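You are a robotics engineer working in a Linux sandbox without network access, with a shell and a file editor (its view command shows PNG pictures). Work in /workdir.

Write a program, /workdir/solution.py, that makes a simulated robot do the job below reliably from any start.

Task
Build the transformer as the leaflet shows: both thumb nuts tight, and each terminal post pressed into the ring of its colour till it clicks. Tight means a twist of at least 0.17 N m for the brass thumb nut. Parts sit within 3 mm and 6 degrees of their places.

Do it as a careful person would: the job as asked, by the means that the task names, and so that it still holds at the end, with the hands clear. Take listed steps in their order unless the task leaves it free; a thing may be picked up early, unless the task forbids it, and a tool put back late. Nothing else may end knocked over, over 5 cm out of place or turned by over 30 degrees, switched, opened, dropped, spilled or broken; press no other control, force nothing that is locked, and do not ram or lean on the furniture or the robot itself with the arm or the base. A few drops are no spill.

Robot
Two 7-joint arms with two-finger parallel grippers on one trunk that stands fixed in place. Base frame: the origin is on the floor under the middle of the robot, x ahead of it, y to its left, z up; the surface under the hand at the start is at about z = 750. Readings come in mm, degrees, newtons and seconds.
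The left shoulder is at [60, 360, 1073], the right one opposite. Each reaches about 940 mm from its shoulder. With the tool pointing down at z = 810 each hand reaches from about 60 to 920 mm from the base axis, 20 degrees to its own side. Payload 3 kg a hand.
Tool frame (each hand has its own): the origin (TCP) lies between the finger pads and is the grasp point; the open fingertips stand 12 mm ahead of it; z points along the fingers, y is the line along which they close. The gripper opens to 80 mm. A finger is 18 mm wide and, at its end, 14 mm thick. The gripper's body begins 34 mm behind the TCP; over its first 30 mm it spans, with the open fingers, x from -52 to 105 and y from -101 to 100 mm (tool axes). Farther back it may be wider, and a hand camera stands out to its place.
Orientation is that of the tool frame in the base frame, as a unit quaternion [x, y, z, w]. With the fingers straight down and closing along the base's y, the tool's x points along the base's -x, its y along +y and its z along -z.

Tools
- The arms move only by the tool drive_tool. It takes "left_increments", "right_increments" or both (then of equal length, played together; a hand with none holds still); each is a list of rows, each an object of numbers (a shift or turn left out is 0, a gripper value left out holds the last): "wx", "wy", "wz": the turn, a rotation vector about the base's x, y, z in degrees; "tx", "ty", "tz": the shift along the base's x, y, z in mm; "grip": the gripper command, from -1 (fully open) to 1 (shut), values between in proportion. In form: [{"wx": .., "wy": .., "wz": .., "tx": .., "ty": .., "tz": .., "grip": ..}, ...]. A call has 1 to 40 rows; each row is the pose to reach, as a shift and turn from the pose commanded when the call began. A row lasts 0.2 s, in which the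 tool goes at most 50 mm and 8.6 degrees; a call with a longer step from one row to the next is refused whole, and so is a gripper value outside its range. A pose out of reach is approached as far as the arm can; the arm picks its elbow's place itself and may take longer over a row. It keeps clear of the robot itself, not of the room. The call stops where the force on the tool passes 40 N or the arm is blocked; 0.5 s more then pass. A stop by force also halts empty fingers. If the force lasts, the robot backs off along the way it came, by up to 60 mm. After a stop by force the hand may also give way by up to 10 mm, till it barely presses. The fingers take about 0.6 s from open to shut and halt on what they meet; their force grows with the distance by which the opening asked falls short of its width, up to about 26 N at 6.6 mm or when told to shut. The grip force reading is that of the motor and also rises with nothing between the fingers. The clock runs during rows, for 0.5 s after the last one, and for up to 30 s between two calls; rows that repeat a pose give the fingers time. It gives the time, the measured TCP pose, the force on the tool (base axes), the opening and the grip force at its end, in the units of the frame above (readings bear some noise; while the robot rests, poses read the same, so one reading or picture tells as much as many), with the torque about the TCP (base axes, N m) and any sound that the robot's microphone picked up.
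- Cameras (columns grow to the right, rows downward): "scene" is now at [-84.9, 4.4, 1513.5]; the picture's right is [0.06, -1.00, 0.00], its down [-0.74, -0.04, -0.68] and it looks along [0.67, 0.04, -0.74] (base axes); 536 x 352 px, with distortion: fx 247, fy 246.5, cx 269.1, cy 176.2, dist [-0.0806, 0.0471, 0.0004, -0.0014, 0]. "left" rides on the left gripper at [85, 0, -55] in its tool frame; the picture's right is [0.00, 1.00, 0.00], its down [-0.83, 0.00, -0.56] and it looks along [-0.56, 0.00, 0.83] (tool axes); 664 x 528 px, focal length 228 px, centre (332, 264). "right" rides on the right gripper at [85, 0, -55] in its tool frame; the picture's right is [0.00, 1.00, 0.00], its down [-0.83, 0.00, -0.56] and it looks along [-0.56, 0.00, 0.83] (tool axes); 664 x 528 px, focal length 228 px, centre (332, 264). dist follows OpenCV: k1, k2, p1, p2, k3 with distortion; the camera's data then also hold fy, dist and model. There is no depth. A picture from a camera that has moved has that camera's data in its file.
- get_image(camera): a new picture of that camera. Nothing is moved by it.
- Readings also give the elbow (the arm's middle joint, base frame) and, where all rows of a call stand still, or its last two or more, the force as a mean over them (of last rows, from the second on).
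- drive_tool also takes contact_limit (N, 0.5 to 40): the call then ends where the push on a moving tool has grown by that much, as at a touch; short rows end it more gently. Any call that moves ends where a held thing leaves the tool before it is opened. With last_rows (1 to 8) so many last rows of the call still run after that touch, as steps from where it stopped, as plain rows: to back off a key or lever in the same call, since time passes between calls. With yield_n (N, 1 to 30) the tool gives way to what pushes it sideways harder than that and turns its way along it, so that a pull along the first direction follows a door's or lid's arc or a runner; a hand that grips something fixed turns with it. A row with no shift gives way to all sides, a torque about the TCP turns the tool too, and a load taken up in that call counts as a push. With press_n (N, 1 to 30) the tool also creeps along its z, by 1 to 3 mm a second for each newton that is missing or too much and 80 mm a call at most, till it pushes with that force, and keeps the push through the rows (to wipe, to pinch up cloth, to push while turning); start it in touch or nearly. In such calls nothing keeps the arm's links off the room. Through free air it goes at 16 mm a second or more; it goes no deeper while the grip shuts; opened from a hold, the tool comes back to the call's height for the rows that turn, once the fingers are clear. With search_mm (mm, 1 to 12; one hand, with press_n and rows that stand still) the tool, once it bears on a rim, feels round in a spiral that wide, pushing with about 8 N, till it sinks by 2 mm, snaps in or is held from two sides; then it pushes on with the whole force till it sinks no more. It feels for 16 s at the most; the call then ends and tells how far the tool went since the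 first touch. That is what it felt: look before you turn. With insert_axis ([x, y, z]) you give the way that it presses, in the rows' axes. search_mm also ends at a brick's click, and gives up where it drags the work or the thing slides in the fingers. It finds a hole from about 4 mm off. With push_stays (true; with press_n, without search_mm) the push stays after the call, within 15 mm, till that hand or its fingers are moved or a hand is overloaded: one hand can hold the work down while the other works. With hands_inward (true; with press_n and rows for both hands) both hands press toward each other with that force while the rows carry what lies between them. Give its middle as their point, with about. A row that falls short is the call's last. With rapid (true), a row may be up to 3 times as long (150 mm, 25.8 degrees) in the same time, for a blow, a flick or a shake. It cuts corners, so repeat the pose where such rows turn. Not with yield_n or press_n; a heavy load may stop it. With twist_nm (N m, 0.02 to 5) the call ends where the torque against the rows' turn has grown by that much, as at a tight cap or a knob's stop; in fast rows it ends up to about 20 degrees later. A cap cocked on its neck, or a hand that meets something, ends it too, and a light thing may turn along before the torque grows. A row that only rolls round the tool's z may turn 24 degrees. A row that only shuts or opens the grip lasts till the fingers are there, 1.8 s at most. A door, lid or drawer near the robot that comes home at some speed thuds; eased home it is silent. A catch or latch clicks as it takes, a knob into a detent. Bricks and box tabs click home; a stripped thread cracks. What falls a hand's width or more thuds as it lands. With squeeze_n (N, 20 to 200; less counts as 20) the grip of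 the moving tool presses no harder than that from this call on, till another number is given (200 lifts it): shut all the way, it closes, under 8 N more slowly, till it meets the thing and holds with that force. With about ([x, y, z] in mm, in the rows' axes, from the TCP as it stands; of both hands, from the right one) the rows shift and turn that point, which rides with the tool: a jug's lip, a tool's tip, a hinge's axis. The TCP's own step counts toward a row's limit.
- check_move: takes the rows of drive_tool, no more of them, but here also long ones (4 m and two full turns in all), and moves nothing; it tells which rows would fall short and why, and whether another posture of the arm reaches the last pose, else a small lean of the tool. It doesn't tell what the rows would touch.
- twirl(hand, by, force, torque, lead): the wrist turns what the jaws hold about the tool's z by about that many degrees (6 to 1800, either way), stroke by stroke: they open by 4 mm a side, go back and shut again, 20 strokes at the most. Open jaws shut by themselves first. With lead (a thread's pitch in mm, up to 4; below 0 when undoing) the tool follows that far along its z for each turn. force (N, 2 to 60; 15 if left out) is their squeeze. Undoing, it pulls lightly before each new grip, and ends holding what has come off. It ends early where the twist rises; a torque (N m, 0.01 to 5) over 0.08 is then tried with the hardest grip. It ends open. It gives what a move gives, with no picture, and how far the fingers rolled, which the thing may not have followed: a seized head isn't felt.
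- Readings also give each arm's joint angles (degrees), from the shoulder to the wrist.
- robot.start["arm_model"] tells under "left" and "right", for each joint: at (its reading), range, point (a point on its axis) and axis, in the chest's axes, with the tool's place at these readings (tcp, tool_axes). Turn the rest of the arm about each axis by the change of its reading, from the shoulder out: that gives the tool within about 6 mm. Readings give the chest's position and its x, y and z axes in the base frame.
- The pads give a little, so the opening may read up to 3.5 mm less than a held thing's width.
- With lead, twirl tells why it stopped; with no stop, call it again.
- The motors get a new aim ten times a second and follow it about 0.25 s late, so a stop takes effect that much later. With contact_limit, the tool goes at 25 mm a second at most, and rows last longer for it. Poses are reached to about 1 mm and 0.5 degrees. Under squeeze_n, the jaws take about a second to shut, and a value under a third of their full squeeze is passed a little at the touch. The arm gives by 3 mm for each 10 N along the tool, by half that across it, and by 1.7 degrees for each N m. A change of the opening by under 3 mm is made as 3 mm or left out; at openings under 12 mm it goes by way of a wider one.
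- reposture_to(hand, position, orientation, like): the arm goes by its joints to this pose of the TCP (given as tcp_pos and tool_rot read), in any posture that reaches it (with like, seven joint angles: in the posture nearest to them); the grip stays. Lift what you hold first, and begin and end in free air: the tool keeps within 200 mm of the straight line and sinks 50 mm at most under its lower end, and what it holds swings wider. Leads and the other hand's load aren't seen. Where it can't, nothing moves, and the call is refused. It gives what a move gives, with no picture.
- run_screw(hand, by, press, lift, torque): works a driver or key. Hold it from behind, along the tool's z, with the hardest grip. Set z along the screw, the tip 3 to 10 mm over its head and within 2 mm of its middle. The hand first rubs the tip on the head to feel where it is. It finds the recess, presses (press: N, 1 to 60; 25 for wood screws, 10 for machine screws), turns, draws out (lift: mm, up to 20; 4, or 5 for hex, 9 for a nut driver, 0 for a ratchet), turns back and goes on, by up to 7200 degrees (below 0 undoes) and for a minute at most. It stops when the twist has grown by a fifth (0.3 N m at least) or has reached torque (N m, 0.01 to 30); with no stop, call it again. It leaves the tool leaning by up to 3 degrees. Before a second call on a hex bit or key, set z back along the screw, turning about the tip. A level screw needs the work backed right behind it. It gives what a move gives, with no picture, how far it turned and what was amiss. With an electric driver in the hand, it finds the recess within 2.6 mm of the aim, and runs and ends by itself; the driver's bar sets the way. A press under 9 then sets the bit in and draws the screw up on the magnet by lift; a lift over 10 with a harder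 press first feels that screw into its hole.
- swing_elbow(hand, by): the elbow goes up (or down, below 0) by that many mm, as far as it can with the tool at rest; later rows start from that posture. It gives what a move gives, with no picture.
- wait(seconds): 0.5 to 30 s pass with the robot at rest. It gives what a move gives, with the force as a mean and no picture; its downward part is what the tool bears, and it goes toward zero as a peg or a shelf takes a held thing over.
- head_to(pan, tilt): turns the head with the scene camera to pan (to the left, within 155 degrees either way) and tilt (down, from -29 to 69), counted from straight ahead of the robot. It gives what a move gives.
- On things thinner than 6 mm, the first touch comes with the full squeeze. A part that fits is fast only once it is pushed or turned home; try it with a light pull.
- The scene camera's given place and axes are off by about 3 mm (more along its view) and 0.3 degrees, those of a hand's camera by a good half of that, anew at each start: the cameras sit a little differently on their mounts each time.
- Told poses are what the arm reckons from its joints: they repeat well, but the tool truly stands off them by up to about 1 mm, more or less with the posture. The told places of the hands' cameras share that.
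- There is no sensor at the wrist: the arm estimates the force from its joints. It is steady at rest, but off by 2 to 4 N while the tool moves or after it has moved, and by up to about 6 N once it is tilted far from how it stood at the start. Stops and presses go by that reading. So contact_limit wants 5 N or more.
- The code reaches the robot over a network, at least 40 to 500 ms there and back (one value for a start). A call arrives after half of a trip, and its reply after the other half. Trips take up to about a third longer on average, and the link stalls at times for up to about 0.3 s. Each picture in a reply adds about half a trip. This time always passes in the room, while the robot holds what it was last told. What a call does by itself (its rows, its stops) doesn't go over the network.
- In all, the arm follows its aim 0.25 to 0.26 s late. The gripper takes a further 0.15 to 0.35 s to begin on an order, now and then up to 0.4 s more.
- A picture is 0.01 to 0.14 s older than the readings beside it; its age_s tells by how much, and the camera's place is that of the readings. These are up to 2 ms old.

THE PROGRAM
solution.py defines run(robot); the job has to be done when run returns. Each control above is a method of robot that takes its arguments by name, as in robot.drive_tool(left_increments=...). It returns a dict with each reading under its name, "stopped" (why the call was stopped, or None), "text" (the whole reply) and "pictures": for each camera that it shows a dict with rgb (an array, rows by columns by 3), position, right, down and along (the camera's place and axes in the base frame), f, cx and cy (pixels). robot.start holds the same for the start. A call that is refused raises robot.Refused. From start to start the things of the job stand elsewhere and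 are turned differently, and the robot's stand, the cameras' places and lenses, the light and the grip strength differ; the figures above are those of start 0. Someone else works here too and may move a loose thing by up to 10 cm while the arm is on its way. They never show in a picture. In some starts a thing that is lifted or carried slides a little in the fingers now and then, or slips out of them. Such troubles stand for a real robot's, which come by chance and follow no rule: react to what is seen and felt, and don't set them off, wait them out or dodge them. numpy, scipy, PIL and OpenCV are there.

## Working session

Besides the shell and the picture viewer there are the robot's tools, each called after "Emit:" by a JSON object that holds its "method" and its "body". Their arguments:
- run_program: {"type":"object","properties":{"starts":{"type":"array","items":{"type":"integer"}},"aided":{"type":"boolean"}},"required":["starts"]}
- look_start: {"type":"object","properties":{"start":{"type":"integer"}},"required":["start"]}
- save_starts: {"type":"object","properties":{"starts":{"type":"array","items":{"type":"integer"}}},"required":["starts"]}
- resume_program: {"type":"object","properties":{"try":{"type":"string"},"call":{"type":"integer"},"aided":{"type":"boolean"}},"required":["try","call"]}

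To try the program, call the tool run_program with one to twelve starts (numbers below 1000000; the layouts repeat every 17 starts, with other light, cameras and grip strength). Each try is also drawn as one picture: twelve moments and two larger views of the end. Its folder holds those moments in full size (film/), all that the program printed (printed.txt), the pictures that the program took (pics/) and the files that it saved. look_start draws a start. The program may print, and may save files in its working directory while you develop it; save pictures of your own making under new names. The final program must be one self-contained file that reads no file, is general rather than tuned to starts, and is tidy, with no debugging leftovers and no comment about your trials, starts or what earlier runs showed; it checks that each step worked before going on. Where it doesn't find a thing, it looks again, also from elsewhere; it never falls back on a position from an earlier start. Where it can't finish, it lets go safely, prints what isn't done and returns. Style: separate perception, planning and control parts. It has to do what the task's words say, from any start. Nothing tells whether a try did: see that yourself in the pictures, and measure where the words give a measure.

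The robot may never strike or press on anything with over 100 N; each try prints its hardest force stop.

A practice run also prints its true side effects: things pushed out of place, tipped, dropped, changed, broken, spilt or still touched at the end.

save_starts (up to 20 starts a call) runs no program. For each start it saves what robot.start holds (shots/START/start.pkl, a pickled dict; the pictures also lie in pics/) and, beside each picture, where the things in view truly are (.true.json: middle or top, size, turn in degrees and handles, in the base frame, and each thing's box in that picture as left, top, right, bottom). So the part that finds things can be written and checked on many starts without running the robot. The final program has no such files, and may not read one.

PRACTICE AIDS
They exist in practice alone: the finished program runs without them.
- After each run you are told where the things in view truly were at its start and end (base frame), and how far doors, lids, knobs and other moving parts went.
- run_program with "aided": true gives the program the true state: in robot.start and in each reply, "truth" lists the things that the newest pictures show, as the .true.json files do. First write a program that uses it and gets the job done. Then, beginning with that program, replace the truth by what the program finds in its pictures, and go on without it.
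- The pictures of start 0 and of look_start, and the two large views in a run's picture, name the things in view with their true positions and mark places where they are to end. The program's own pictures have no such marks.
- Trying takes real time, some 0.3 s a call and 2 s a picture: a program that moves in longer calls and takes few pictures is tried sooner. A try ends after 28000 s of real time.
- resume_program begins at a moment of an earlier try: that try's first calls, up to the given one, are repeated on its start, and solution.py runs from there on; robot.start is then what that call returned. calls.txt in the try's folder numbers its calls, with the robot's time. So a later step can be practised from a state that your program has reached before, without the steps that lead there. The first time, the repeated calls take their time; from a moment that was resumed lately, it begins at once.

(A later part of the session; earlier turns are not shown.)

```bash
cd /workdir && ls && cat build.sh && cat x9.py && wc -l src/*
```

```text
a.txt
b.txt
bench.pkl
bench.py
build.sh
common.py
cp.py
dev.py
devlib.py
e1.py
e2.py
ed.py
ev
exp.py
lg
lint.py
load.py
mp.py
nuts.pkl
over.pkl
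pics
resume.py
rs.py
runs
sb.py
sb_a.pkl
sb_b.pkl
sb_base.pkl
shots
solution.py
src
src_015
src_018
src_025
src_027
src_029
src_030
src_035
src_040
src_044
src_047
start0
stress.py
t1.py
t10.py
t11.py
t12.py
t13.py
t2.py
t20.py
t21.py
t22.py
t23.py
t24.py
t25.py
t26.py
t27.py
t28.py
t29.py
t3.py
t30.py
t31.py
t32.py
t33.py
t34.py
t35.py
t36.py
t37.py
t38.py
t39.py
t39b.py
t4.py
t40.py
t41.py
t42.py
t43.py
t44.py
t45.py
t46.py
t47.py
t48.py
t49.py
t5.py
t50.py
t51.py
t52.py
t53.py
t54.py
t55.py
t56.py
t57.py
t58.py
t59.py
t6.py
t60.py
t61.py
t62.py
t63.py
t64.py
t65.py
t66.py
t67.py
t68.py
t69.py
t7.py
t70.py
t71.py
t72.py
t73.py
t74.py
t75.py
t76.py
t77.py
t78.py
t8.py
t80.py
t81.py
t82.py
t9.py
t90.py
t91.py
t92.py
tab.py
v.png
v2.png
v3.png
x1.py
x2.py
x3.py
x4.py
x5.py
x6.py
x7.py
x8.py
x9.py
xcommon.py
xs.py
#!/bin/bash
# build.sh [extra files]: concatenate sources into solution.py
cd /workdir; cat src/*.py "$@" > solution.py; python3 -c "
import re
s=open('/workdir/solution.py').read().rstrip()+'\n'; open('/workdir/solution.py','w').write(s); compile(s,'solution.py','exec')"

def run(robot):
    arm = Arm(robot, "right")
    log = open('log.txt', 'w', buffering=1)
    here = arm.tool
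    def nut():
        tr = robot.get_image(camera='right')['truth'] + robot.get_image(camera='scene')['truth']
        return min((t for t in tr if 'nut' in t['name']), key=lambda t: norm(t['centre'] - here[:3, 3]))['yaw']
    def test(total, swing, torque):
        arm.set_opening(39); arm.move(here @ flat(0, 0, 0, 5)); arm.move(here @ flat(0, 0, 0, -15)); arm.set_opening(0)
        s = arm.move(arm.aim @ flat(0, 0, 0, total), swing=swing, twist_nm=torque)
        return int(re.search(r'row (\d+)', s).group(1)) * swing if s and 'torque' in s else 0
    arm.twirl(-720, force=15, lead=-1); arm.set_opening(39); arm.move(here)
    print('loose', nut(), file=log)
    for way in ((8, 1, 0.17), (24, 1, 0.17), (24, 2, 0.17)):
        print(way, [test(*way) for _ in range(12)], nut(), file=log)
    arm.set_opening(39); arm.move(here)
    print(arm.twirl(900, force=15, torque=0.07, lead=1), nut(), file=log)
    for k in range(3): print(arm.twirl(180, force=60, torque=0.6), nut(), file=log)
    for way in ((8, 1, 0.17), (24, 1, 0.17), (24, 2, 0.17), (30, 2, 0.21), (30, 2, 0.25)):
        print(way, [test(*way) for _ in range(14)], nut(), file=log)
    arm.set_opening(39); arm.move(raised(here, 60))
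    17 src/0_head.py
    90 src/a_geom.py
   214 src/b_view.py
   103 src/c_shape.py
   122 src/d_kit.py
    92 src/e_fit.py
   236 src/f_find.py
   223 src/fz_world.py
   180 src/g_body.py
   429 src/h_plan.py
   175 src/m_arm.py
   327 src/n_hand.py
   229 src/o_build.py
  2437 total
```

```bash
cd /workdir && cat src/n_hand.py
```

```text
# ----------------------------------------------------------------------------
# Control: what a hand does with the parts
# ----------------------------------------------------------------------------

LOOK_HEIGHT, OVERVIEW_HEIGHT, MEETING_POINT = 55.0, 960.0, (440.0, 0.0, 1000.0)
THREAD_PITCH, FREE_TURNS, NUT_OPENING = 1.0, 5.2, 39.0
TIGHT, SIDE_VIEW_WEIGHT, RETRY_TURNS = 0.17, 0.4, (0.0, 0.7, -0.7)


class Hand(Arm):
    """An arm at work on the bench; it keeps the world up to date with what it sees."""

    def __init__(self, robot, name, world):
        super().__init__(robot, name)
        self.world = world
        self.held = self.hold = self.grip = self.target = None
        self.home = pose((470, self.side * 520, 1070), hand_down(180))

    def travel(self, target, opening, beyond):
        """Go up, across and down to a pose, clear of all that is known, so that the pose `beyond` is in reach next."""
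        load, ends = self.held and (self.held.kind.shape, self.hold), [target] if beyond is None else [target, beyond]
        ways = routes(self.side, self.aim, target, max(self.opening, opening or 0), self.world.obstacles([self.held]), load)
        way = next((way for way in ways if self.reaches(way + ends)), None)
        if not way:
            raise NoWay(self.name, ends[-1])
        rise, descent = subdivide(self.aim, way[:1], 20, 8), subdivide(way[-1], [target], 20, 8)
        if opening is not None and way[0][2, 3] > self.aim[2, 3] + 1:
            self.go_through(*rise)
            rise = []
        self.go_through(*rise, *way[1:], *descent, opening=opening, step=45)

    def go(self, target, opening=None, beyond=None):
        """Travel to a pose, to stand there with the shoulder unwound and the elbow up."""
        for _ in range(2):
            if self.wound:
                self.untangle()
            self.travel(target, opening, beyond)
            if not self.wound:
                break
        self.keep_elbow_up()

    def park(self):
        if distance(self.aim, self.home)[0] > 5:
            try:
                self.go(self.home)
            except NoWay:
                self.untangle()
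                self.go(self.home)
            self.take_bearings()

    def untangle(self):
        """Rise high above everything and take up the usual posture: there, or else at home."""
        self.move(raised(self.aim, self.home[2, 3] + 30 - self.aim[2, 3]))
        self.take_bearings()
        if self.tool[2, 3] > TABLE + 280 and not self.reposture(self.aim):
            self.reposture(self.home)

    @property
    def dropped(self):
        return self.held is not None and self.opening < 2.5

    def look_over(self, point):
        """A view of a point from above and from the robot's side."""
        x, y = np.clip(point[:2] - (40, 0), (400, -600), (760, 500))
        self.go(pose((x, y, OVERVIEW_HEIGHT), hand_down(180)), FULL_OPENING)
        return self.look()

    def sight_core(self):
        """Take a view, and fit the core to it."""
        view = self.look()
        if self.held:
            self.check_hold(view)
        if not self.world.follow_core(view, [(self.held.kind.shape, view.tool @ self.hold)] if self.held else []):
            raise Lost(self.world.core)
        return view

    def sight(self, thing):
        """Take a view, and find in it a thing that should lie close by."""
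        if thing.seat is not None:
            self.sight_core()
            return
        view = self.look()
        if not any(self.world.follow(thing, view, reach) for reach in (30 + thing.kind.shape.radius, 220)):
            raise Lost(thing)

    def reach_for(self, thing, grip):
        """Bring the open hand to a thing. Returns False, without touching it, if it lies elsewhere by now."""
        planned, lying, self.grip = grip.on(thing), (thing.rest, thing.perched), grip
        self.go(raised(planned, LOOK_HEIGHT), grip.opening, planned)
        self.sight(thing)
        self.target = grip.on(thing)
        if (thing.rest, thing.perched) != lying or max(distance(self.target, planned)) > 6:
            return False
        self.go_through(raised(self.target, 30), step=20)
        self.settle(self.target, 0.8)
        return True

    def take(self, thing):
        """Shut the jaws on a thing that the hand has reached for."""
        grip = self.grip
        error = (inverse(self.target) @ self.tool)[:3, 3] * (1, 0, 1)
        self.set_opening(0)
        less, more = (0.45 * grip.width, 6) if thing.perched else (4.5, 2)
        if not grip.width - less < self.opening < grip.width + more:
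            raise Trouble(f"the jaws read {self.opening:.0f} mm on the {thing.kind.name}")
        self.held, self.hold = thing, shifted(grip.hold, -error)

    def offer(self):
        """Hold a long thing upright, out toward the other arm."""
        self.go(pose(MEETING_POINT, hand_down(-90 * self.side, -90)))

    def take_over(self, giver):
        """Take what the other hand offers, by its other face and just above that hand's fingers."""
        thing, given, back = giver.held, giver.grip, pose((0, 0, -130))
        self.grip = Grip(thing.kind, thing.rest, given.yaw, along=given.along + 26 * direction(given.yaw)[0])
        self.target = giver.tool @ giver.hold @ pose((0, 0, thing.kind.height), OVERTURNED) @ inverse(self.grip.hold)
        self.go(self.target @ back, self.grip.opening)
        self.feel_to(self.target)
        self.take(thing)
        giver.held = None
        giver.set_opening(self.grip.opening)
        giver.go_through(giver.aim @ back, step=20)

    def check_hold(self, view):
        hold, quality = hold_seen(self.held.kind, self.hold, view)
        if quality < 0.4:
            raise Trouble(f"the {self.held.kind.name} does not show in the jaws as it was taken")
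        self.hold = hold

    def let_go(self, opening):
        """Open the jaws and rise to where the camera sees what they held."""
        self.held = None
        self.set_opening(opening)
        self.go_through(raised(self.aim, LOOK_HEIGHT), step=15)

    def set_down(self, base):
        """Lower the held thing till it lies on the bench at this base, and let it go."""
        thing, tool = self.held, raised(base @ self.grip.laying, 0.5)
        self.go(raised(tool, 30))
        self.feel_to(tool)
        thing.frame = base @ thing.rest.pose
        self.let_go(self.grip.opening)
        self.sight(thing)

    def drag(self, thing, trail):
        """Slide a thing through a trail, in the jaws or under the fingertips."""
        options = {}
        if isinstance(self.grip, Touch):
            self.feel_to(raised(self.aim, -TOUCH_GAP), step=2)
            self.press(10)
            options = {"press_n": 10, "insert_axis": [0, 0, -1]}
        else:
            self.take(thing)
        offset = self.aim[:3, 3] - trail[0][0][:3, 3]
        stopped = self.move(*(shifted(tool, offset) for tool, _ in trail), step=8, swing=4, **options)
        self.world.slide(thing, min(trail, key=lambda stop: distance(stop[0], self.tool)[0])[1])
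        self.let_go(self.grip.opening)
        self.take_bearings()
        self.sight(thing)
        if stopped:
            raise Trouble(f"the {thing.kind.name} would not slide: {stopped}")

    def back_out(self):
        """After trouble: ease off, and rise clear of the work with what is still held."""
        for _ in range(2):
            self.move(self.tool)
            if self.dropped:
                self.held.lose(self.tool[:3, 3])
                self.held = None
            if self.grip and not self.held:
                self.set_opening(max(self.opening, self.grip.opening))
            if not self.move(raised(self.aim, np.clip(TABLE + 230 - self.tool[2, 3], 0, LOOK_HEIGHT)), step=10):
                break
        self.take_bearings()

    def height_over(self, seat):
        """How high the held part is, counted as the seat's height is."""
        return (inverse(self.world.support(seat)) @ self.tool @ self.hold)[2, 3]

    def bring_over(self, seat, yaw):
        """Hold the part just over what guides it. Returns the tool pose for any height of it."""
        def tool(height):
            return seat.tool(self.world.support(seat), self.hold, yaw, height)

        above, aside = seat.lookout
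        lookout, known = tool(seat.entry + above), self.world.core.frame
        self.go(lookout @ pose((0, -aside * np.sign(lookout[0, 1]), 0)), beyond=tool(seat.lowest(self.hold)))
        self.sight_core()
        if aside and distance(known, self.world.core.frame)[0] < 4:
            self.world.move_core(between(known, self.world.core.frame, SIDE_VIEW_WEIGHT))
        self.go_through(tool(seat.entry + 16), step=15)
        offset = self.settle(tool(seat.entry + 4), 0.45)
        return lambda height: shifted(tool(height), offset)

    def leave_on(self, seat, yaw):
        self.world.build_in(self.held, seat, yaw)
        seat.side, seat.firm, seat.snug, seat.tight = self.side, seat.kind is NUT, False, False
        self.held = None

    def swung(self, depth):
        """Whether a long part has swung in the jaws as it would if one of its ends had not gone this deep."""
        swing = np.degrees(max(depth, 5.5) / ROD_X)
        hold, _ = swung_hold(self.held.kind, self.hold, self.look(), 0.5, swing * np.linspace(-1.4, 1.4, 5))
        return distance(hold, self.hold)[1] > 0.45 * swing

    def slip_on(self, seat, yaw):
        """Slide the held part down its limb or rods, and let it go. One that has missed a rod is turned a little."""
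        tool = self.bring_over(seat, yaw + RETRY_TURNS[seat.misses % len(RETRY_TURNS)])
        on_both_rods = seat.kind in (YOKE, BOARD)
        depth = 5.5 if on_both_rods else 11
        self.feel_to(tool(seat.entry - depth), step=1.5)
        if self.height_over(seat) > seat.entry - depth / 2:
            self.press(8, search_mm=4)
            if self.height_over(seat) > seat.entry - depth / 2:
                raise Trouble(f"the {seat.kind.name} does not go on")
        if on_both_rods and self.swung(seat.entry - self.height_over(seat)):
            seat.misses += 1
            self.move(tool(seat.entry + 12), step=2)
            raise Trouble(f"the {seat.kind.name} goes on at one end only")
        for _ in range(2):
            above = self.height_over(seat) - seat.lowest(self.hold)
            if above > 2.5:
                self.feel_to(raised(self.aim, -above))
        above = self.height_over(seat) - seat.height
        if above > 4 and on_both_rods:
            self.check_hold(self.look())
            self.move(tool(seat.entry + 4), step=2, swing=1)
            raise Trouble(f"the {seat.kind.name} sticks {above:.0f} mm above its seat")
        self.leave_on(seat, yaw)
        self.let_go(self.grip.width + 9)
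        if seat.on_limb:
            above = self.world.height_seen(seat, self.look())
        seat.firm = above is not None and above < 2.5

    def plug_in(self, seat, yaw):
        """Stand the held post in its socket, and let it go."""
        tool = self.bring_over(seat, yaw)
        self.clicked = False
        self.feel_to(tool(seat.lowest(self.hold)), step=1.5)
        if self.height_over(seat) > seat.entry - 2.5:
            self.press(8, search_mm=3)
            if self.height_over(seat) > seat.entry - 2.5:
                raise Trouble(f"the {seat.kind.name} does not find its socket")
        self.leave_on(seat, yaw)
        self.let_go(self.grip.width + 7)

    def press_home(self, seat, yaw):
        """Press a part down with the fingertips, astride of the limb or rod that it is on."""
        def tool(above):
            return seat.pressing(self.world.support(seat), yaw, above)

        travel = seat.entry - seat.height
        self.go(tool(travel + 35), 26 if seat.on_limb else 9 if seat.kind is SLEEVE else 0)
        self.sight_core()
        offset = self.settle(tool(travel + 5), 0.8)
        self.feel_to(shifted(tool(-5), offset), step=2)
        if self.tool[2, 3] < tool(-3.5)[2, 3]:
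            raise Lost(seat.part)
        self.press(26 if seat.on_board else 10, rows=10)
        if seat.on_board and not self.clicked:
            self.press(30, rows=10)
        above = self.tool[2, 3] - tool(0)[2, 3]
        self.move(raised(self.aim, travel + 45), step=15)
        self.take_bearings()
        if seat.on_limb and above > 2.5:
            above = self.world.height_seen(seat, self.look())
            if above is None:
                raise Lost(seat.part)
        seat.firm = above < 2.5 and (self.clicked or not seat.on_board)
        if not seat.firm:
            raise Trouble(f"the {seat.kind.name} does not go home; it stands {above:.0f} mm high")

    def screw_on(self, seat, yaw):
        """Set the held nut on its rod and run it down till it nearly bears. The nut is on when
        the rod keeps it from going sideways, and it has sunk by the rod's point and no more."""
        tool = self.bring_over(seat, yaw)
        self.feel_to(tool(seat.entry - 5), step=1.5)
        touch = self.tool
        caught = "sank" in (self.press(8, search_mm=2) or "") or norm((self.tool - touch)[:2, 3]) < 1.5
        if not caught or not 1 < seat.entry - self.height_over(seat) < 3.8:
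            self.move(self.aim @ flat(0, 0, 0, -60), raised(self.aim, 6) @ flat(0, 0, 0, -100))
            raise Trouble("the nut does not find its rod")
        self.leave_on(seat, yaw)
        self.run_down(seat, 360 * FREE_TURNS, 0.15)
        self.let_go(NUT_OPENING)

    def run_down(self, seat, degrees, torque):
        """Turn a nut with a light grip, so far or till its twist reaches the torque."""
        while degrees > 30:
            rolled, stopped = self.twirl(min(degrees, 1800), force=15, torque=torque, lead=THREAD_PITCH)
            if stopped and "nothing" in stopped:
                raise Lost(seat.part)
            degrees = 0 if stopped else degrees - max(rolled, 90)

    def resists(self, seat, torque):
        """Whether the nut between the open jaws bears this twist."""
        self.move(self.aim @ flat(0, 0, 0, -15))
        self.set_opening(0)
        if self.opening < 18:
            raise Lost(seat.part)
        stopped = self.move(self.aim @ flat(0, 0, 0, 8), swing=1, twist_nm=torque)
        self.set_opening(NUT_OPENING)
        return "torque" in (stopped or "")

    def tighten(self, seat, hold, yaw, fully):
        """Turn a nut till it just bears, or fully: till the hardest grip slips on it and it
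        has stood the test of its twist twice running."""
        def tool():
            return seat.tool(self.world.support(seat), hold, yaw, seat.height + 0.5)

        self.go(raised(tool(), LOOK_HEIGHT), NUT_OPENING)
        self.sight_core()
        self.go_through(raised(tool(), 22), step=15)
        self.settle(tool(), 0.6)
        if fully:
            tests = []
            while tests[-2:] != [True, True]:
                if len(tests) == 12:
                    raise Trouble("the nut does not come tight")
                self.twirl(180, force=60, torque=0.6)
                tests.append(self.resists(seat, TIGHT))
        else:
            self.run_down(seat, 900, 0.07)
        seat.snug, seat.tight = True, fully
        self.let_go(NUT_OPENING)
```

Emit:
{"method": "resume_program", "body": {"try": "runs/049_start1791", "call": 439, "aided": true}}

```text
start 1791: the program ran to its end; ended at 2082 s after 568 calls; force stops 0; side effects: none; picture: runs/051_start1791/film.png
truly, at the start (base frame, mm): transformer core middle [656.0, -142.0, 820.0], turned -89.0 degrees; green spacer middle [432.0, -55.0, 755.0], turned -94.0 degrees; green spacer middle [437.0, 70.0, 755.0], turned 139.0 degrees; bare copper coil middle [682.0, 22.0, 762.0], turned -94.0 degrees; bare copper coil middle [474.0, 252.0, 762.0], turned 156.0 degrees; green spacer middle [593.0, 127.0, 755.0], turned -38.0 degrees; green spacer middle [685.0, 99.0, 755.0], turned 57.0 degrees; taped coil middle [806.0, 171.0, 760.0], turned 138.0 degrees; taped coil middle [555.0, -62.0, 760.0], turned -81.0 degrees; core yoke middle [767.0, -81.0, 758.0], turned -78.0 degrees; porcelain sleeve middle [912.0, -364.0, 757.0], turned -83.0 degrees; porcelain sleeve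 middle [484.0, -132.0, 757.0], turned 139.0 degrees; terminal board middle [737.0, -351.0, 766.0], turned -79.0 degrees; brass thumb nut middle [429.0, -212.0, 757.0], turned -115.0 degrees; brass thumb nut middle [713.0, -552.0, 757.0], turned -132.0 degrees; green terminal post middle [656.0, -533.0, 757.0], turned 95.0 degrees
truly, at the end (base frame, mm): transformer core middle [663.0, -141.0, 820.0], turned -86.0 degrees; green spacer middle [662.0, -107.0, 817.0], turned -176.0 degrees; green spacer middle [667.0, -176.0, 817.0], turned -86.0 degrees; bare copper coil middle [662.0, -107.0, 800.0], turned -176.0 degrees; bare copper coil middle [667.0, -176.0, 800.0], turned -86.0 degrees; green spacer middle [667.0, -176.0, 783.0], turned 94.0 degrees; green spacer middle [662.0, -107.0, 783.0], turned 94.0 degrees; taped coil middle [667.0, -176.0, 832.0], turned 4.0 degrees; taped coil middle [662.0, -107.0, 832.0], turned -176.0 degrees; core yoke middle [672.0, 1.0, 763.0], turned -71.0 degrees; porcelain sleeve middle [658.0, -65.0, 765.0], turned 62.0 degrees; terminal board middle [664.0, -141.0, 849.0], turned -86.0 degrees; brass thumb nut middle [669.0, -217.0, 890.0], turned -81.0 degrees; brass thumb nut middle [658.0, -65.0, 890.0], turned -54.0 degrees; black terminal post middle [570.0, -172.0, 757.0], turned 69.0 degrees; yellow terminal post middle [431.0, -273.0, 757.0], turned -171.0 degrees
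```

```bash
cd /workdir && cat runs/051_start1791/log.txt; cat runs/051_start1791/printed.txt | tail -5; cat src/m_arm.py
```

```text
loose 33.0
(8, 1, 0.17) [0, 0, 0, 0, 0, 0, 0, 0, 0, 0, 0, 0] -61.0
(24, 1, 0.17) [0, 0, 13, 0, 23, 0, 0, 0, 0, 0, 0, 0] 26.0
(24, 2, 0.17) [0, 0, 0, 0, 0, 0, 0, 0, 0, 0, 0, 24] 100.0
(139.0, 'the twist at the wrist rose to the torque asked for') -35.0
(180.0, None) -58.0
(180.0, None) -58.0
(180.0, None) -58.0
(8, 1, 0.17) [0, 0, 0, 0, 0, 0, 0, 0, 0, 0, 0, 0, 0, 0] -56.0
(24, 1, 0.17) [0, 16, 3, 15, 18, 14, 18, 14, 15, 0, 0, 15, 19, 14] -56.0
(24, 2, 0.17) [16, 18, 6, 16, 16, 18, 18, 18, 18, 16, 6, 20, 18, 16] -55.0
(30, 2, 0.21) [14, 18, 18, 8, 16, 16, 16, 6, 18, 16, 0, 0, 16, 14] -54.0
(30, 2, 0.25) [18, 18, 18, 18, 18, 18, 18, 20, 18, 18, 0, 16, 18, 16] -54.0
# ----------------------------------------------------------------------------
# Control: one arm
# ----------------------------------------------------------------------------

ROW_KEYS = ("tx", "ty", "tz", "wx", "wy", "wz")
USUAL_JOINTS = [0.0, 10.0, 0.0, 120.0, 0.0, 60.0, -45.0]
TOUCH = 14.0


class Trouble(Exception):
    """A step did not work; the message says what was seen or felt."""


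class Lost(Trouble):
    """A thing is not where it was."""

    def __init__(self, thing):
        super().__init__(f"the {thing.kind.name} is not where it was")
        self.thing = thing


class NoWay(Trouble):
    """An arm cannot get to a pose."""

    def __init__(self, name, target):
        super().__init__(f"the {name} arm has no clear way")
        self.target = target


def between(start, end, share):
    swing = to_rotvec(end[:3, :3] @ start[:3, :3].T)
    return pose(start[:3, 3] + share * (end[:3, 3] - start[:3, 3]), from_rotvec(share * swing) @ start[:3, :3])


def subdivide(start, waypoints, step, swing):
    poses = []
    for end in waypoints:
        length, angle = distance(start, end)
        count = max(1, int(np.ceil(max(length / step, angle / swing) - 1e-6)))
        poses += [between(start, end, (k + 1) / count) for k in range(count)]
        start = end
    return poses


class Arm:
    """Moves one arm to poses of the base frame and keeps its newest readings."""

    def __init__(self, robot, name):
        self.robot, self.name = robot, name
        self.side = 1 if name == "left" else -1
        self.mount, self.wood, self.clicked = CAMERA_MOUNT, None, False
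        self._read(robot.start)
        self.aim = self.tool

    def _read(self, reply):
        def reading(key):
            return reply[f"{self.name}_{key}"]
        self.reply = reply
        self.tool = pose(reading("tcp_pos"), Rotation.from_quat(reading("tool_rot")).as_matrix())
        self.elbow, self.joints = np.array(reading("elbow"), float), np.array(reading("joint angles"), float)
        self.opening = float(reading("opening"))
        self.clicked |= bool(re.search("heard:.*(snap|click)", reply.get("text", "")))

    def _rows(self, poses, opening=None):
        rows, swing = [], np.zeros(3)
        for target in poses:
            short_way = to_rotvec(target[:3, :3] @ self.aim[:3, :3].T)
            swing = min(short_way, short_way * (1 - 360 / max(norm(short_way), 1e-9)), key=lambda way: norm(way - swing))
            rows.append(dict(zip(ROW_KEYS, map(float, np.r_[target[:3, 3] - self.aim[:3, 3], swing]))))
            if opening is not None:
                rows[-1]["grip"] = float(np.clip(1 - 2 * opening / FULL_OPENING, -1, 1))
        return {f"{self.name}_increments": rows}

    def drive(self, poses, opening=None, **options):
        """One call with these poses as its rows. Returns why it was stopped, or None."""
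        self._read(self.robot.drive_tool(**self._rows(poses, opening), **options))
        stopped = self.reply["stopped"]
        if stopped and "row's line" in stopped:
            self.aim = min(subdivide(self.aim, poses, 0.1, 0.5), key=lambda p: sum(distance(p, self.tool)))
        else:
            self.aim = self.tool if stopped or "press_n" in options else poses[-1]
        return stopped

    def move(self, *waypoints, opening=None, step=40.0, swing=8.0, **options):
        """Go through the waypoints in straight lines. Returns why it was stopped, or None."""
        poses = subdivide(self.aim, waypoints, step, swing)
        while poses:
            count = sum(1 for _ in itertools.takewhile(lambda p: distance(p, self.aim)[1] < 170, poses[:40]))
            stopped = self.drive(poses[:count], opening, **options)
            if stopped:
                return stopped
            poses = poses[count:]
        return None

    def go_through(self, *waypoints, **options):
        """As move, where nothing is expected in the way."""
        stopped = self.move(*waypoints, **options)
        if stopped:
            raise Trouble(f"the {self.name} arm was stopped: {stopped}")
        length, angle = distance(self.tool, self.aim)
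        if length > 10 or angle > 4:
            raise Trouble(f"the {self.name} arm fell short by {length:.0f} mm and {angle:.0f} degrees")

    def reaches(self, poses):
        """Whether the arm could go through these poses from where it stands."""
        poses = poses[::-1][::len(poses) // 40 + 1][::-1]
        return "short" not in self.robot.check_move(**self._rows(poses))["text"]

    def feel_to(self, target, step=5.0):
        """Go slowly toward a pose. Returns False if it met something twice on the way."""
        return any(not self.move(target, step=step, contact_limit=TOUCH) for _ in range(2))

    def settle(self, target, tolerance):
        """Come down on a pose and make up for what the sticking joints leave undone.
        Returns the offset of the aim that holds the tool there."""
        offset = error = np.zeros(3)
        for attempt in range(4):
            offset = offset - 0.7 * error
            if attempt:
                self.go_through(shifted(raised(target, 6), offset))
            arrived = self.feel_to(shifted(target, offset))
            error = self.tool[:3, 3] - target[:3, 3]
            if not arrived or norm(error) > 3:
                raise Trouble(f"the {self.name} hand met something {norm(error):.0f} mm short of its aim")
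            if norm(error * (1, 1, 0.35)) < tolerance:
                break
        return offset

    def press(self, force, rows=2, **options):
        """Creep straight down till the tool bears with this force. Returns why it was stopped, or None."""
        return self.drive([self.aim] * rows, press_n=force, insert_axis=[0, 0, -1], **options)

    def take_bearings(self):
        """In free air the tool stands where it is commanded; a push leaves the aim off from that."""
        if distance(self.aim, self.tool)[0] > 1.5:
            self.aim = pose(self.tool[:3, 3], self.aim[:3, :3])

    def twirl(self, degrees, **options):
        """Returns how far the fingers rolled, and why they stopped early or else None."""
        self._read(self.robot.twirl(hand=self.name, by=float(degrees), **options))
        self.aim = self.tool
        return float(re.search(r"fingers rolled: (-?[\d.]+)", self.reply["text"]).group(1)), self.reply["stopped"]

    def keep_elbow_up(self):
        if Posture(self.side, self.tool).swivel(self.elbow) > 35:
            self._read(self.robot.swing_elbow(hand=self.name, by=200))
            self.aim = self.tool

    @property
    def wound(self):
        """Whether the shoulder has wound round, as it may while the upper arm passes the vertical."""
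        return abs(self.joints[0]) > 100

    def reposture(self, target):
        """Go by the joints to a pose, in the usual posture. Returns whether the arm could."""
        try:
            self._read(self.robot.reposture_to(hand=self.name, position=target[:3, 3].tolist(), like=USUAL_JOINTS,
                                               orientation=Rotation.from_matrix(target[:3, :3]).as_quat().tolist()))
        except self.robot.Refused:
            return False
        self.aim = self.tool
        return True

    def set_opening(self, opening):
        self.drive([self.aim], opening)

    def look(self):
        picture = self.robot.get_image(camera=self.name)["pictures"][self.name]
        return View(picture, self.opening, self.mount, self.wood)

    def calibrate(self):
        view = self.look()
        self.mount, self.wood = calibrate_camera(view)[0], view.wood
```

```bash
cd /workdir && cat src/o_build.py; cat t92.py; cat dev.py
```

```text
# ----------------------------------------------------------------------------
# The job
# ----------------------------------------------------------------------------

SURVEY_SPOTS = {1: ((500, 380), (760, 380), (740, 110), (500, 110)), -1: ((500, -440), (760, -440), (740, -160), (500, -160))}
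SURVEY_SHIFTS, SURVEY_HEIGHT = ((0, 0), (-70, 90), (-40, -70)), 980.0
TRIES_A_STEP = 30


class Builder:
    """Works through the leaflet with one hand at a time."""

    def __init__(self, robot):
        self.world = World()
        self.hands = {1: Hand(robot, "left", self.world), -1: Hand(robot, "right", self.world)}
        self.working = self.hands[1]
        self.seats, self.post_seats = leaflet_seats(), []
        self.shifts = itertools.cycle(SURVEY_SHIFTS)
        self.core_seen, self.doubt = False, None

    def hand(self, side):
        """The hand of one side, once the other is out of its way."""
        self.working = self.hands[-side]
        self.working.park()
        self.working = self.hands[side]
        return self.working

    def look_over(self, point):
        return self.hand(1 if point[1] > -30 else -1).look_over(point)

    def get_ready(self):
        for hand in self.hands.values():
            self.working = hand
            hand.go_through(pose((450, hand.side * 400, 1050), hand_down(180)), opening=FULL_OPENING)
            hand.calibrate()
            hand.go_through(hand.home)
        for _ in SURVEY_SHIFTS:
            self.world.take_stock(self.look_over_bench())
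            if not self.world.missing():
                break

    def look_over_bench(self):
        """Views of the whole bench, each time from other spots."""
        views, shift = [], next(self.shifts)
        self.working.park()
        for side, spots in SURVEY_SPOTS.items():
            hand = self.hand(side)
            for spot in spots:
                hand.go_through(pose((*np.add(spot, shift), SURVEY_HEIGHT), hand_down(180)), opening=FULL_OPENING)
                views.append(hand.look())
            hand.go_through(hand.home)
        return views

    def look_round(self, point):
        """Look at a point from up to three sides, till all things are accounted for. Returns the views."""
        views, aside = [], np.r_[next(self.shifts), 0] / 2
        for shift in ((0, 0, 0), (70, 110, 0), (70, -110, 0)):
            views.append(self.look_over(point + aside + shift))
            self.world.review(views, point)
            if not self.world.missing():
                break
        return views

    def find_again(self, thing):
        """Look for a missing thing: all over the bench, where it was lost, and on other things there."""
        self.world.survey(self.look_over_bench())
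        if thing.frame is None and thing.lost_at is not None:
            views = self.look_round(thing.lost_at)
            if thing.frame is None:
                self.world.find_perched(thing, views)

    def locate_core(self):
        core = self.world.core
        if core.frame is None:
            self.world.survey(self.look_over_bench())
        self.core_seen = core.frame is not None and self.world.find_core(self.look_over(core.middle + (0, next(self.shifts)[1], 0)))
        if not self.core_seen:
            raise Trouble("the core is not to be seen")

    def advance(self, seat):
        """Make one move toward filling a seat."""
        for thing in self.world.of_kind(seat.kind):
            if thing.frame is None:
                self.find_again(thing)
        parts = [thing for thing in self.world.loose() if thing.kind is seat.kind]
        plan = next_move(self.world, parts, seat)
        if not plan:
            for part in parts:
                part.lose(part.middle)
            raise Trouble(f"there is no way to get at a {seat.kind.name}")
        self.carry_out(plan, seat)

    def carry_out(self, plan, seat):
        hand, thing = self.hand(plan.side), plan.thing
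        if not hand.reach_for(thing, plan.grip):
            return
        if plan.trail:
            hand.drag(thing, plan.trail)
            return
        hand.take(thing)
        if plan.spot is not None:
            hand.set_down(plan.spot)
        elif thing.face_down:
            self.turn_over(hand, thing)
        else:
            cost, yaw = Planner(self.world, thing, seat).seating(hand.side, hand.hold, plan.grip.width)
            if cost == np.inf:
                raise Trouble(f"the {seat.kind.name} cannot be put on as it is held")
            (hand.plug_in if seat.on_board else hand.screw_on if seat.kind is NUT else hand.slip_on)(seat, yaw)

    def turn_over(self, giver, board):
        """Pass the board from hand to hand, lay it down, and see anew which way round it lies."""
        giver.offer()
        taker = self.working = self.hands[-giver.side]
        taker.take_over(giver)
        self.hand(taker.side).set_down(Planner(self.world, board, None).free_spot(taker.side, taker.grip))
        board.lose(board.middle)
        self.look_round(board.lost_at)

    def secure(self, seat):
        side, yaw = Planner(self.world, seat.part, seat).pressing()
        self.hand(side).press_home(seat, yaw)

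    def tighten(self, seat, fully):
        grip = fitting_grips(NUT, NUT.rests[0])[0]
        planner = Planner(self.world, seat.part, seat)
        ways = {side: planner.seating(side, grip.hold, NUT_OPENING) for side in self.hands}
        side = min(ways, key=lambda side: ways[side][0] + 15 * (side != self.working.side))
        if ways[side][0] == np.inf:
            raise Trouble(f"neither hand can get at {seat}")
        self.hand(side).tighten(seat, grip.hold, ways[side][1], fully)

    def read_rings(self):
        view = self.look_over(self.world.board.middle + (0, next(self.shifts)[1] / 2, 0))
        if not self.world.follow_core(view):
            raise Lost(self.world.core)
        colours = self.world.ring_colours(view)
        if not colours:
            raise Trouble("the colours of the board's rings are not to be made out")
        self.post_seats = [Seat(POSTS[colour], x, BOARD_THICKNESS, BOARD_THICKNESS + PIN_LENGTH) for colour, x in zip(colours, SOCKET_X)]

    def steps_left(self):
        """What is still to do, in its order, as (words, action, arguments)."""
        def filling(seats):
            for seat in seats:
                if not seat.filled:
                    yield f"put on {seat}", self.advance, (seat,)
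                elif not seat.firm:
                    yield f"press home {seat}", self.secure, (seat,)

        if self.world.bench is None:
            yield "look over the bench", self.get_ready, ()
        if not self.core_seen:
            yield "find the core", self.locate_core, ()
        yield from filling(self.seats)
        first, second = self.seats[-2:]
        if not second.snug:
            yield f"turn down {second}", self.tighten, (second, False)
        for seat in (first, second):
            if not seat.tight:
                yield f"tighten {seat}", self.tighten, (seat, True)
        if not self.post_seats:
            yield "put the posts into their rings", self.read_rings, ()
        yield from filling(self.post_seats)

    def note(self, trouble):
        """Take in what a trouble means; the clearing up comes before the next step."""
        hand, lost = self.working, getattr(trouble, "thing", None)
        self.doubt = hand.tool[:3, 3] if lost is None else lost.middle
        if lost is self.world.core:
            self.core_seen = False
        elif lost:
            lost.lose(self.doubt)
        if not hand.dropped:
            self.world.mishaps.append((hand.side, getattr(trouble, "target", hand.aim)))

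    def empty_hands(self):
        for hand in (self.working, self.hands[-self.working.side]):
            if hand is self.working or hand.held:
                hand.back_out()
            if hand.held:
                self.hand(hand.side).set_down(Planner(self.world, hand.held, None).free_spot(hand.side, hand.grip))

    def clear_up(self):
        self.empty_hands()
        if self.world.bench is not None:
            self.look_round(self.doubt)
        self.doubt = None

    def build(self):
        """Do step after step, and clear up after each trouble. Returns the last trouble if it has to give up."""
        tries, trouble = collections.Counter(), None
        while step := next(self.steps_left(), None):
            words, action, arguments = step
            if tries[words] >= TRIES_A_STEP:
                return trouble or f"no progress in trying to {words}"
            tries[words] += 1
            try:
                if self.doubt is None:
                    action(*arguments)
                else:
                    self.clear_up()
            except Exception as caught:
                trouble = caught
                self.note(trouble)
        return None

    def stand_down(self):
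        """Put down what is held, and take both hands clear of the work."""
        for _ in range(3):
            try:
                if self.doubt is not None:
                    self.empty_hands()
                return self.working.park()
            except Exception as trouble:
                self.note(trouble)
        return None


def run(robot):
    builder = Builder(robot)
    trouble = builder.build()
    builder.stand_down()
    if trouble:
        print(f"Stopped: {trouble}. Not done:", "; ".join(words for words, *_ in builder.steps_left()))
    else:
        print("The transformer is built: both nuts are tight and all five posts have clicked home.")


import re,glob
for r in sorted(glob.glob('runs/04[4569]_start*/log.txt')):
    s=open(r).read()
    out=[]
    for part in s.split('TIGHTEN ')[1:]:
        if 'fully=1' in part.split('\n')[0]:
            out.append(part[0]+':'+''.join(m[0] for m in re.findall(r'resists (\w+)',part)))
    print(r.split('/')[1][-4:],' '.join(out),end=' | ')


# ---- development logging (not part of the final program)
import pickle, time, traceback
np.set_printoptions(precision=1, suppress=True, linewidth=200)
_LOG = open('log.txt', 'w', buffering=1)
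_N = [0]; _TR = []
def _log(*a): print(*a, file=_LOG)
class _Robot:
    def __init__(s, r): s.r, s.start, s.Refused = r, r.start, r.Refused
    def __getattr__(s, k):
        def call(**kw):
            rep = getattr(s.r, k)(**kw); _N[0] += 1
            if k == 'check_move':
                if 'short' in rep['text']: _log(f'  #{_N[0]} check', rep['text'][:200])
                return rep
            if k == 'get_image':
                _log(f'  #{_N[0]} image', kw['camera'])
                _TR[:] = rep.get('truth', [])
                return rep
            h = kw.get('hand') or ('left' if 'left_increments' in kw else 'right')
            rows = kw.get(h + '_increments', [])
            o = {a: b for a, b in kw.items() if a not in ('hand', h + '_increments', 'insert_axis')}
            extra = [l[:150] for l in rep['text'].split('\n') if l and not re.match(r'(left|right|chest|head|time|stopped|stops so)', l)]
            if 'time' in rep:
                _log(f'  #{_N[0]} t{rep["time"]:.0f} {h[0]}', k if k != 'drive_tool' else f'{len(rows)}r', o or '', np.array(rep[h + '_tcp_pos']), 'F', np.array(rep[h + '_contact_force']), 'op', rep[h + '_opening'], 'J', *np.round(rep[h + '_joint angles']).astype(int),
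                     ('STOP ' + rep['stopped'].split('; the comm')[0][:130]) if rep['stopped'] else '', *extra)
            return rep
        return call
def _wrap(cls, name, before=None, after=None):
    f = getattr(cls, name)
    def g(*a, **k):
        if before: _log(before(*a, **k))
        r = f(*a, **k)
        if after: _log(after(r, *a, **k))
        return r
    setattr(cls, name, g)
def _true(kind, middle):
    ts = [t for t in _TR if kind.name.split()[-1] in t['name'] and kind.name.split()[0] in t['name']]
    if not ts: return ''
    t = min(ts, key=lambda t: norm(t['centre'] - middle))
    return f" TRUE{np.array(t['centre']) - middle} tilt{t.get('tilt')}"
def _mid(kind, frame): return apply(frame, (kind.shape.corners.min(0) + kind.shape.corners.max(0)) / 2)
def _vs(w):
    off = []
    for t in _TR:
        ds = [norm(_mid(k.kind, k.frame) - t['centre']) for k in w.known() if k.kind.name.split()[-1] in t['name']]
        if re.search('spacer|coil|yoke|sleeve|board|nut|post', t['name']) and min(ds, default=99) > 5: off.append((t['name'], t['centre'], t.get('tilt')))
    return f'OFF{off}' if off else ''
def _tilt(t): return angle_between(t.frame[:3, :3] @ t.rest.pose[2, :3], UP)
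def _fr(f): return f'{f[:3,3]} {heading(f[:,0]):.1f}' if f is not None else 'None'
_wrap(World, 'follow', after=lambda r, w, t, v, reach, *a: ' block' if t.kind is BLOCK else f' follow {t.kind.name} {reach:.0f} {r} q{t.quality:.2f} {_fr(t.base)} rest{t.kind.rests.index(t.rest)}' + f' TILTED{_tilt(t):.0f}' * t.tilted + _true(t.kind, _mid(t.kind, t.frame)))
_wrap(World, 'follow_core', after=lambda r, w, *a: f' core {r} q{w.core.quality:.2f} {_fr(w.core.frame)}')
_wrap(World, 'height_seen', after=lambda r, w, seat, *a: f' seen_on q{seat.part.quality:.2f} {r if r is None else round(r,1)}')
_wrap(Hand, 'tighten', before=lambda h, s, *a: f'TIGHTEN {h.name} {s.x} {a[1]} fully={int(a[2])}')
_wrap(Hand, 'press_home', before=lambda h, s, *a: f'PRESS')
_wrap(Hand, 'resists', after=lambda r, *a: f' resists {r}')
_wrap(World, 'review', after=lambda r, w, *a: f' review missing {[t.kind.name for t in w.missing()]} ' + _vs(w))
_wrap(World, 'find_perched', after=lambda r, w, t, *a: f' perched {t.kind.name} q{t.quality:.2f} {_fr(t.frame)}')
_wrap(Builder, 'clear_up', before=lambda b: f'CLEAR {b.doubt}')
_wrap(World, 'survey', after=lambda r, w, *a: 'SURVEY ' + '; '.join(f'{t.kind.name} q{t.quality:.2f}' for t in w.things if t.frame is None or t.quality < 0.6) + f' missing {[t.kind.name for t in w.missing()]}')
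_wrap(World, 'ring_colours', after=lambda r, *a: f' rings {r}')
_wrap(Arm, 'settle', after=lambda r, a, t, *x: f' settled err {a.tool[:3,3]-t[:3,3]} off {r}')
_wrap(Hand, 'height_over', after=lambda r, h, s: f' height {r:.1f} (seat {s.height} entry {s.entry})')
_wrap(Hand, 'reach_for', before=lambda h, t, g: f'TAKE {h.name} {t.kind.name} {_fr(t.base)} ' + (f'TOUCH {g.along}' if isinstance(g, Touch) else f'yaw{g.yaw} l{g.lean} s{g.skew} r{g.roll} a{g.along} g{g.gap} '))
_wrap(Hand, 'drag', before=lambda h, t, tr: f'DRAG to {_fr(tr[-1][1])}')
_wrap(Hand, 'set_down', before=lambda h, b, *a: f'DOWN {_fr(b)}')
_wrap(Hand, 'bring_over', before=lambda h, s, y: f'OVER x{s.x} yaw{y}')
_hs = hold_seen
def hold_seen(kind, hold, view):
    r = _hs(kind, hold, view)
    _log(f' hold q{r[1]:.2f} {r[0][:3,3]} d{r[0][:3,3]-hold[:3,3]} {to_rotvec(r[0][:3,:3]@hold[:3,:3].T)}' + _true(kind, _mid(kind, view.tool @ r[0]))); return r
_sh = swung_hold
def swung_hold(kind, hold, view, sink, swings):
    r = _sh(kind, hold, view, sink, swings)
    if sink < 1: _log(f' swing {distance(r[0], hold)[1]:.1f} q{r[1]:.2f}')
    return r
_T = Trouble.__init__
def _ti(s, m): _log('TROUBLE', m); Exception.__init__(s, m)
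Trouble.__init__ = _ti
_B = []
def _dump(b):
    w = b.world; ix = lambda t: None if t is None else w.things.index(t)
    return dict(things=[(t.frame, t.rest and t.kind.rests.index(t.rest), t.seat, t.quality) for t in w.things], fixtures=[t.frame for t in w.fixtures],
                bench=None, parts=[(ix(s.part), s.side, s.firm, s.snug, s.tight) for s in b.seats + b.post_seats],
                hands={k: (h.mount, h.wood, h.aim, h.opening, ix(h.held), h.hold) for k, h in b.hands.items()})
_STATES = {}
_look = Arm.look
def _lk(a):
    v = _look(a); _STATES[_N[0]] = dict(_dump(_B[0]), hand=a.side); return v
Arm.look = _lk
_adv = Builder.advance
def _advance(b, seat):
    _log(f'ADVANCE after #{_N[0]} {seat}'); _STATES[-_N[0]] = _dump(b); _adv(b, seat)
Builder.advance = _advance
_init = Builder.__init__
RESUME = None
def _bi(b, robot):
    _init(b, robot); _B.append(b)
    if RESUME:
        import base64, zlib
        n, st, bare = pickle.loads(zlib.decompress(base64.b64decode(RESUME))); w = b.world; _N[0] = n
        for t, (f, r, s, q) in zip(w.things, st['things']): t.frame, t.rest, t.seat, t.quality = f, None if r is None else t.kind.rests[r], s, q
        w.fixtures = [Thing(BLOCK, f, BLOCK.rests[0]) for f in st['fixtures']]
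        m = w.bench = BenchMap.__new__(BenchMap); m.grid = area_grid(BENCH_AREA, MAP_STEP, TABLE); m.bare, m.points = bare
        m.room = ndimage.distance_transform_edt(m.bare) * MAP_STEP; w.first_map = m
        if len(st['parts']) > len(b.seats): b.post_seats = [Seat(POSTS[c], x, 8, 18) for c, x in zip(POST_COLOURS, SOCKET_X)]
        b.core_seen = True
        for s, p in zip(b.seats + b.post_seats, st['parts']): s.part = None if p[0] is None else w.things[p[0]]; s.side, s.firm, s.snug, s.tight = p[1:]
        for k, h in b.hands.items(): h.mount, h.wood, h.aim = st['hands'][k][:3]
Builder.__init__ = _bi
_note = Builder.note
def _nt(b, t):
    if not isinstance(t, Trouble): _log('TROUBLE EXC', ''.join(traceback.format_exception(type(t), t, t.__traceback__))[-900:])
    _note(b, t)
Builder.note = _nt
_run = run
def run(robot):
    try: _run(_Robot(robot))
    except Exception: _log(traceback.format_exc()); print(traceback.format_exc()[-300:])
    finally: pickle.dump((_STATES, _B[0].world.bench and (_B[0].world.bench.bare, _B[0].world.bench.points)), open('states.pkl', 'wb'))
```

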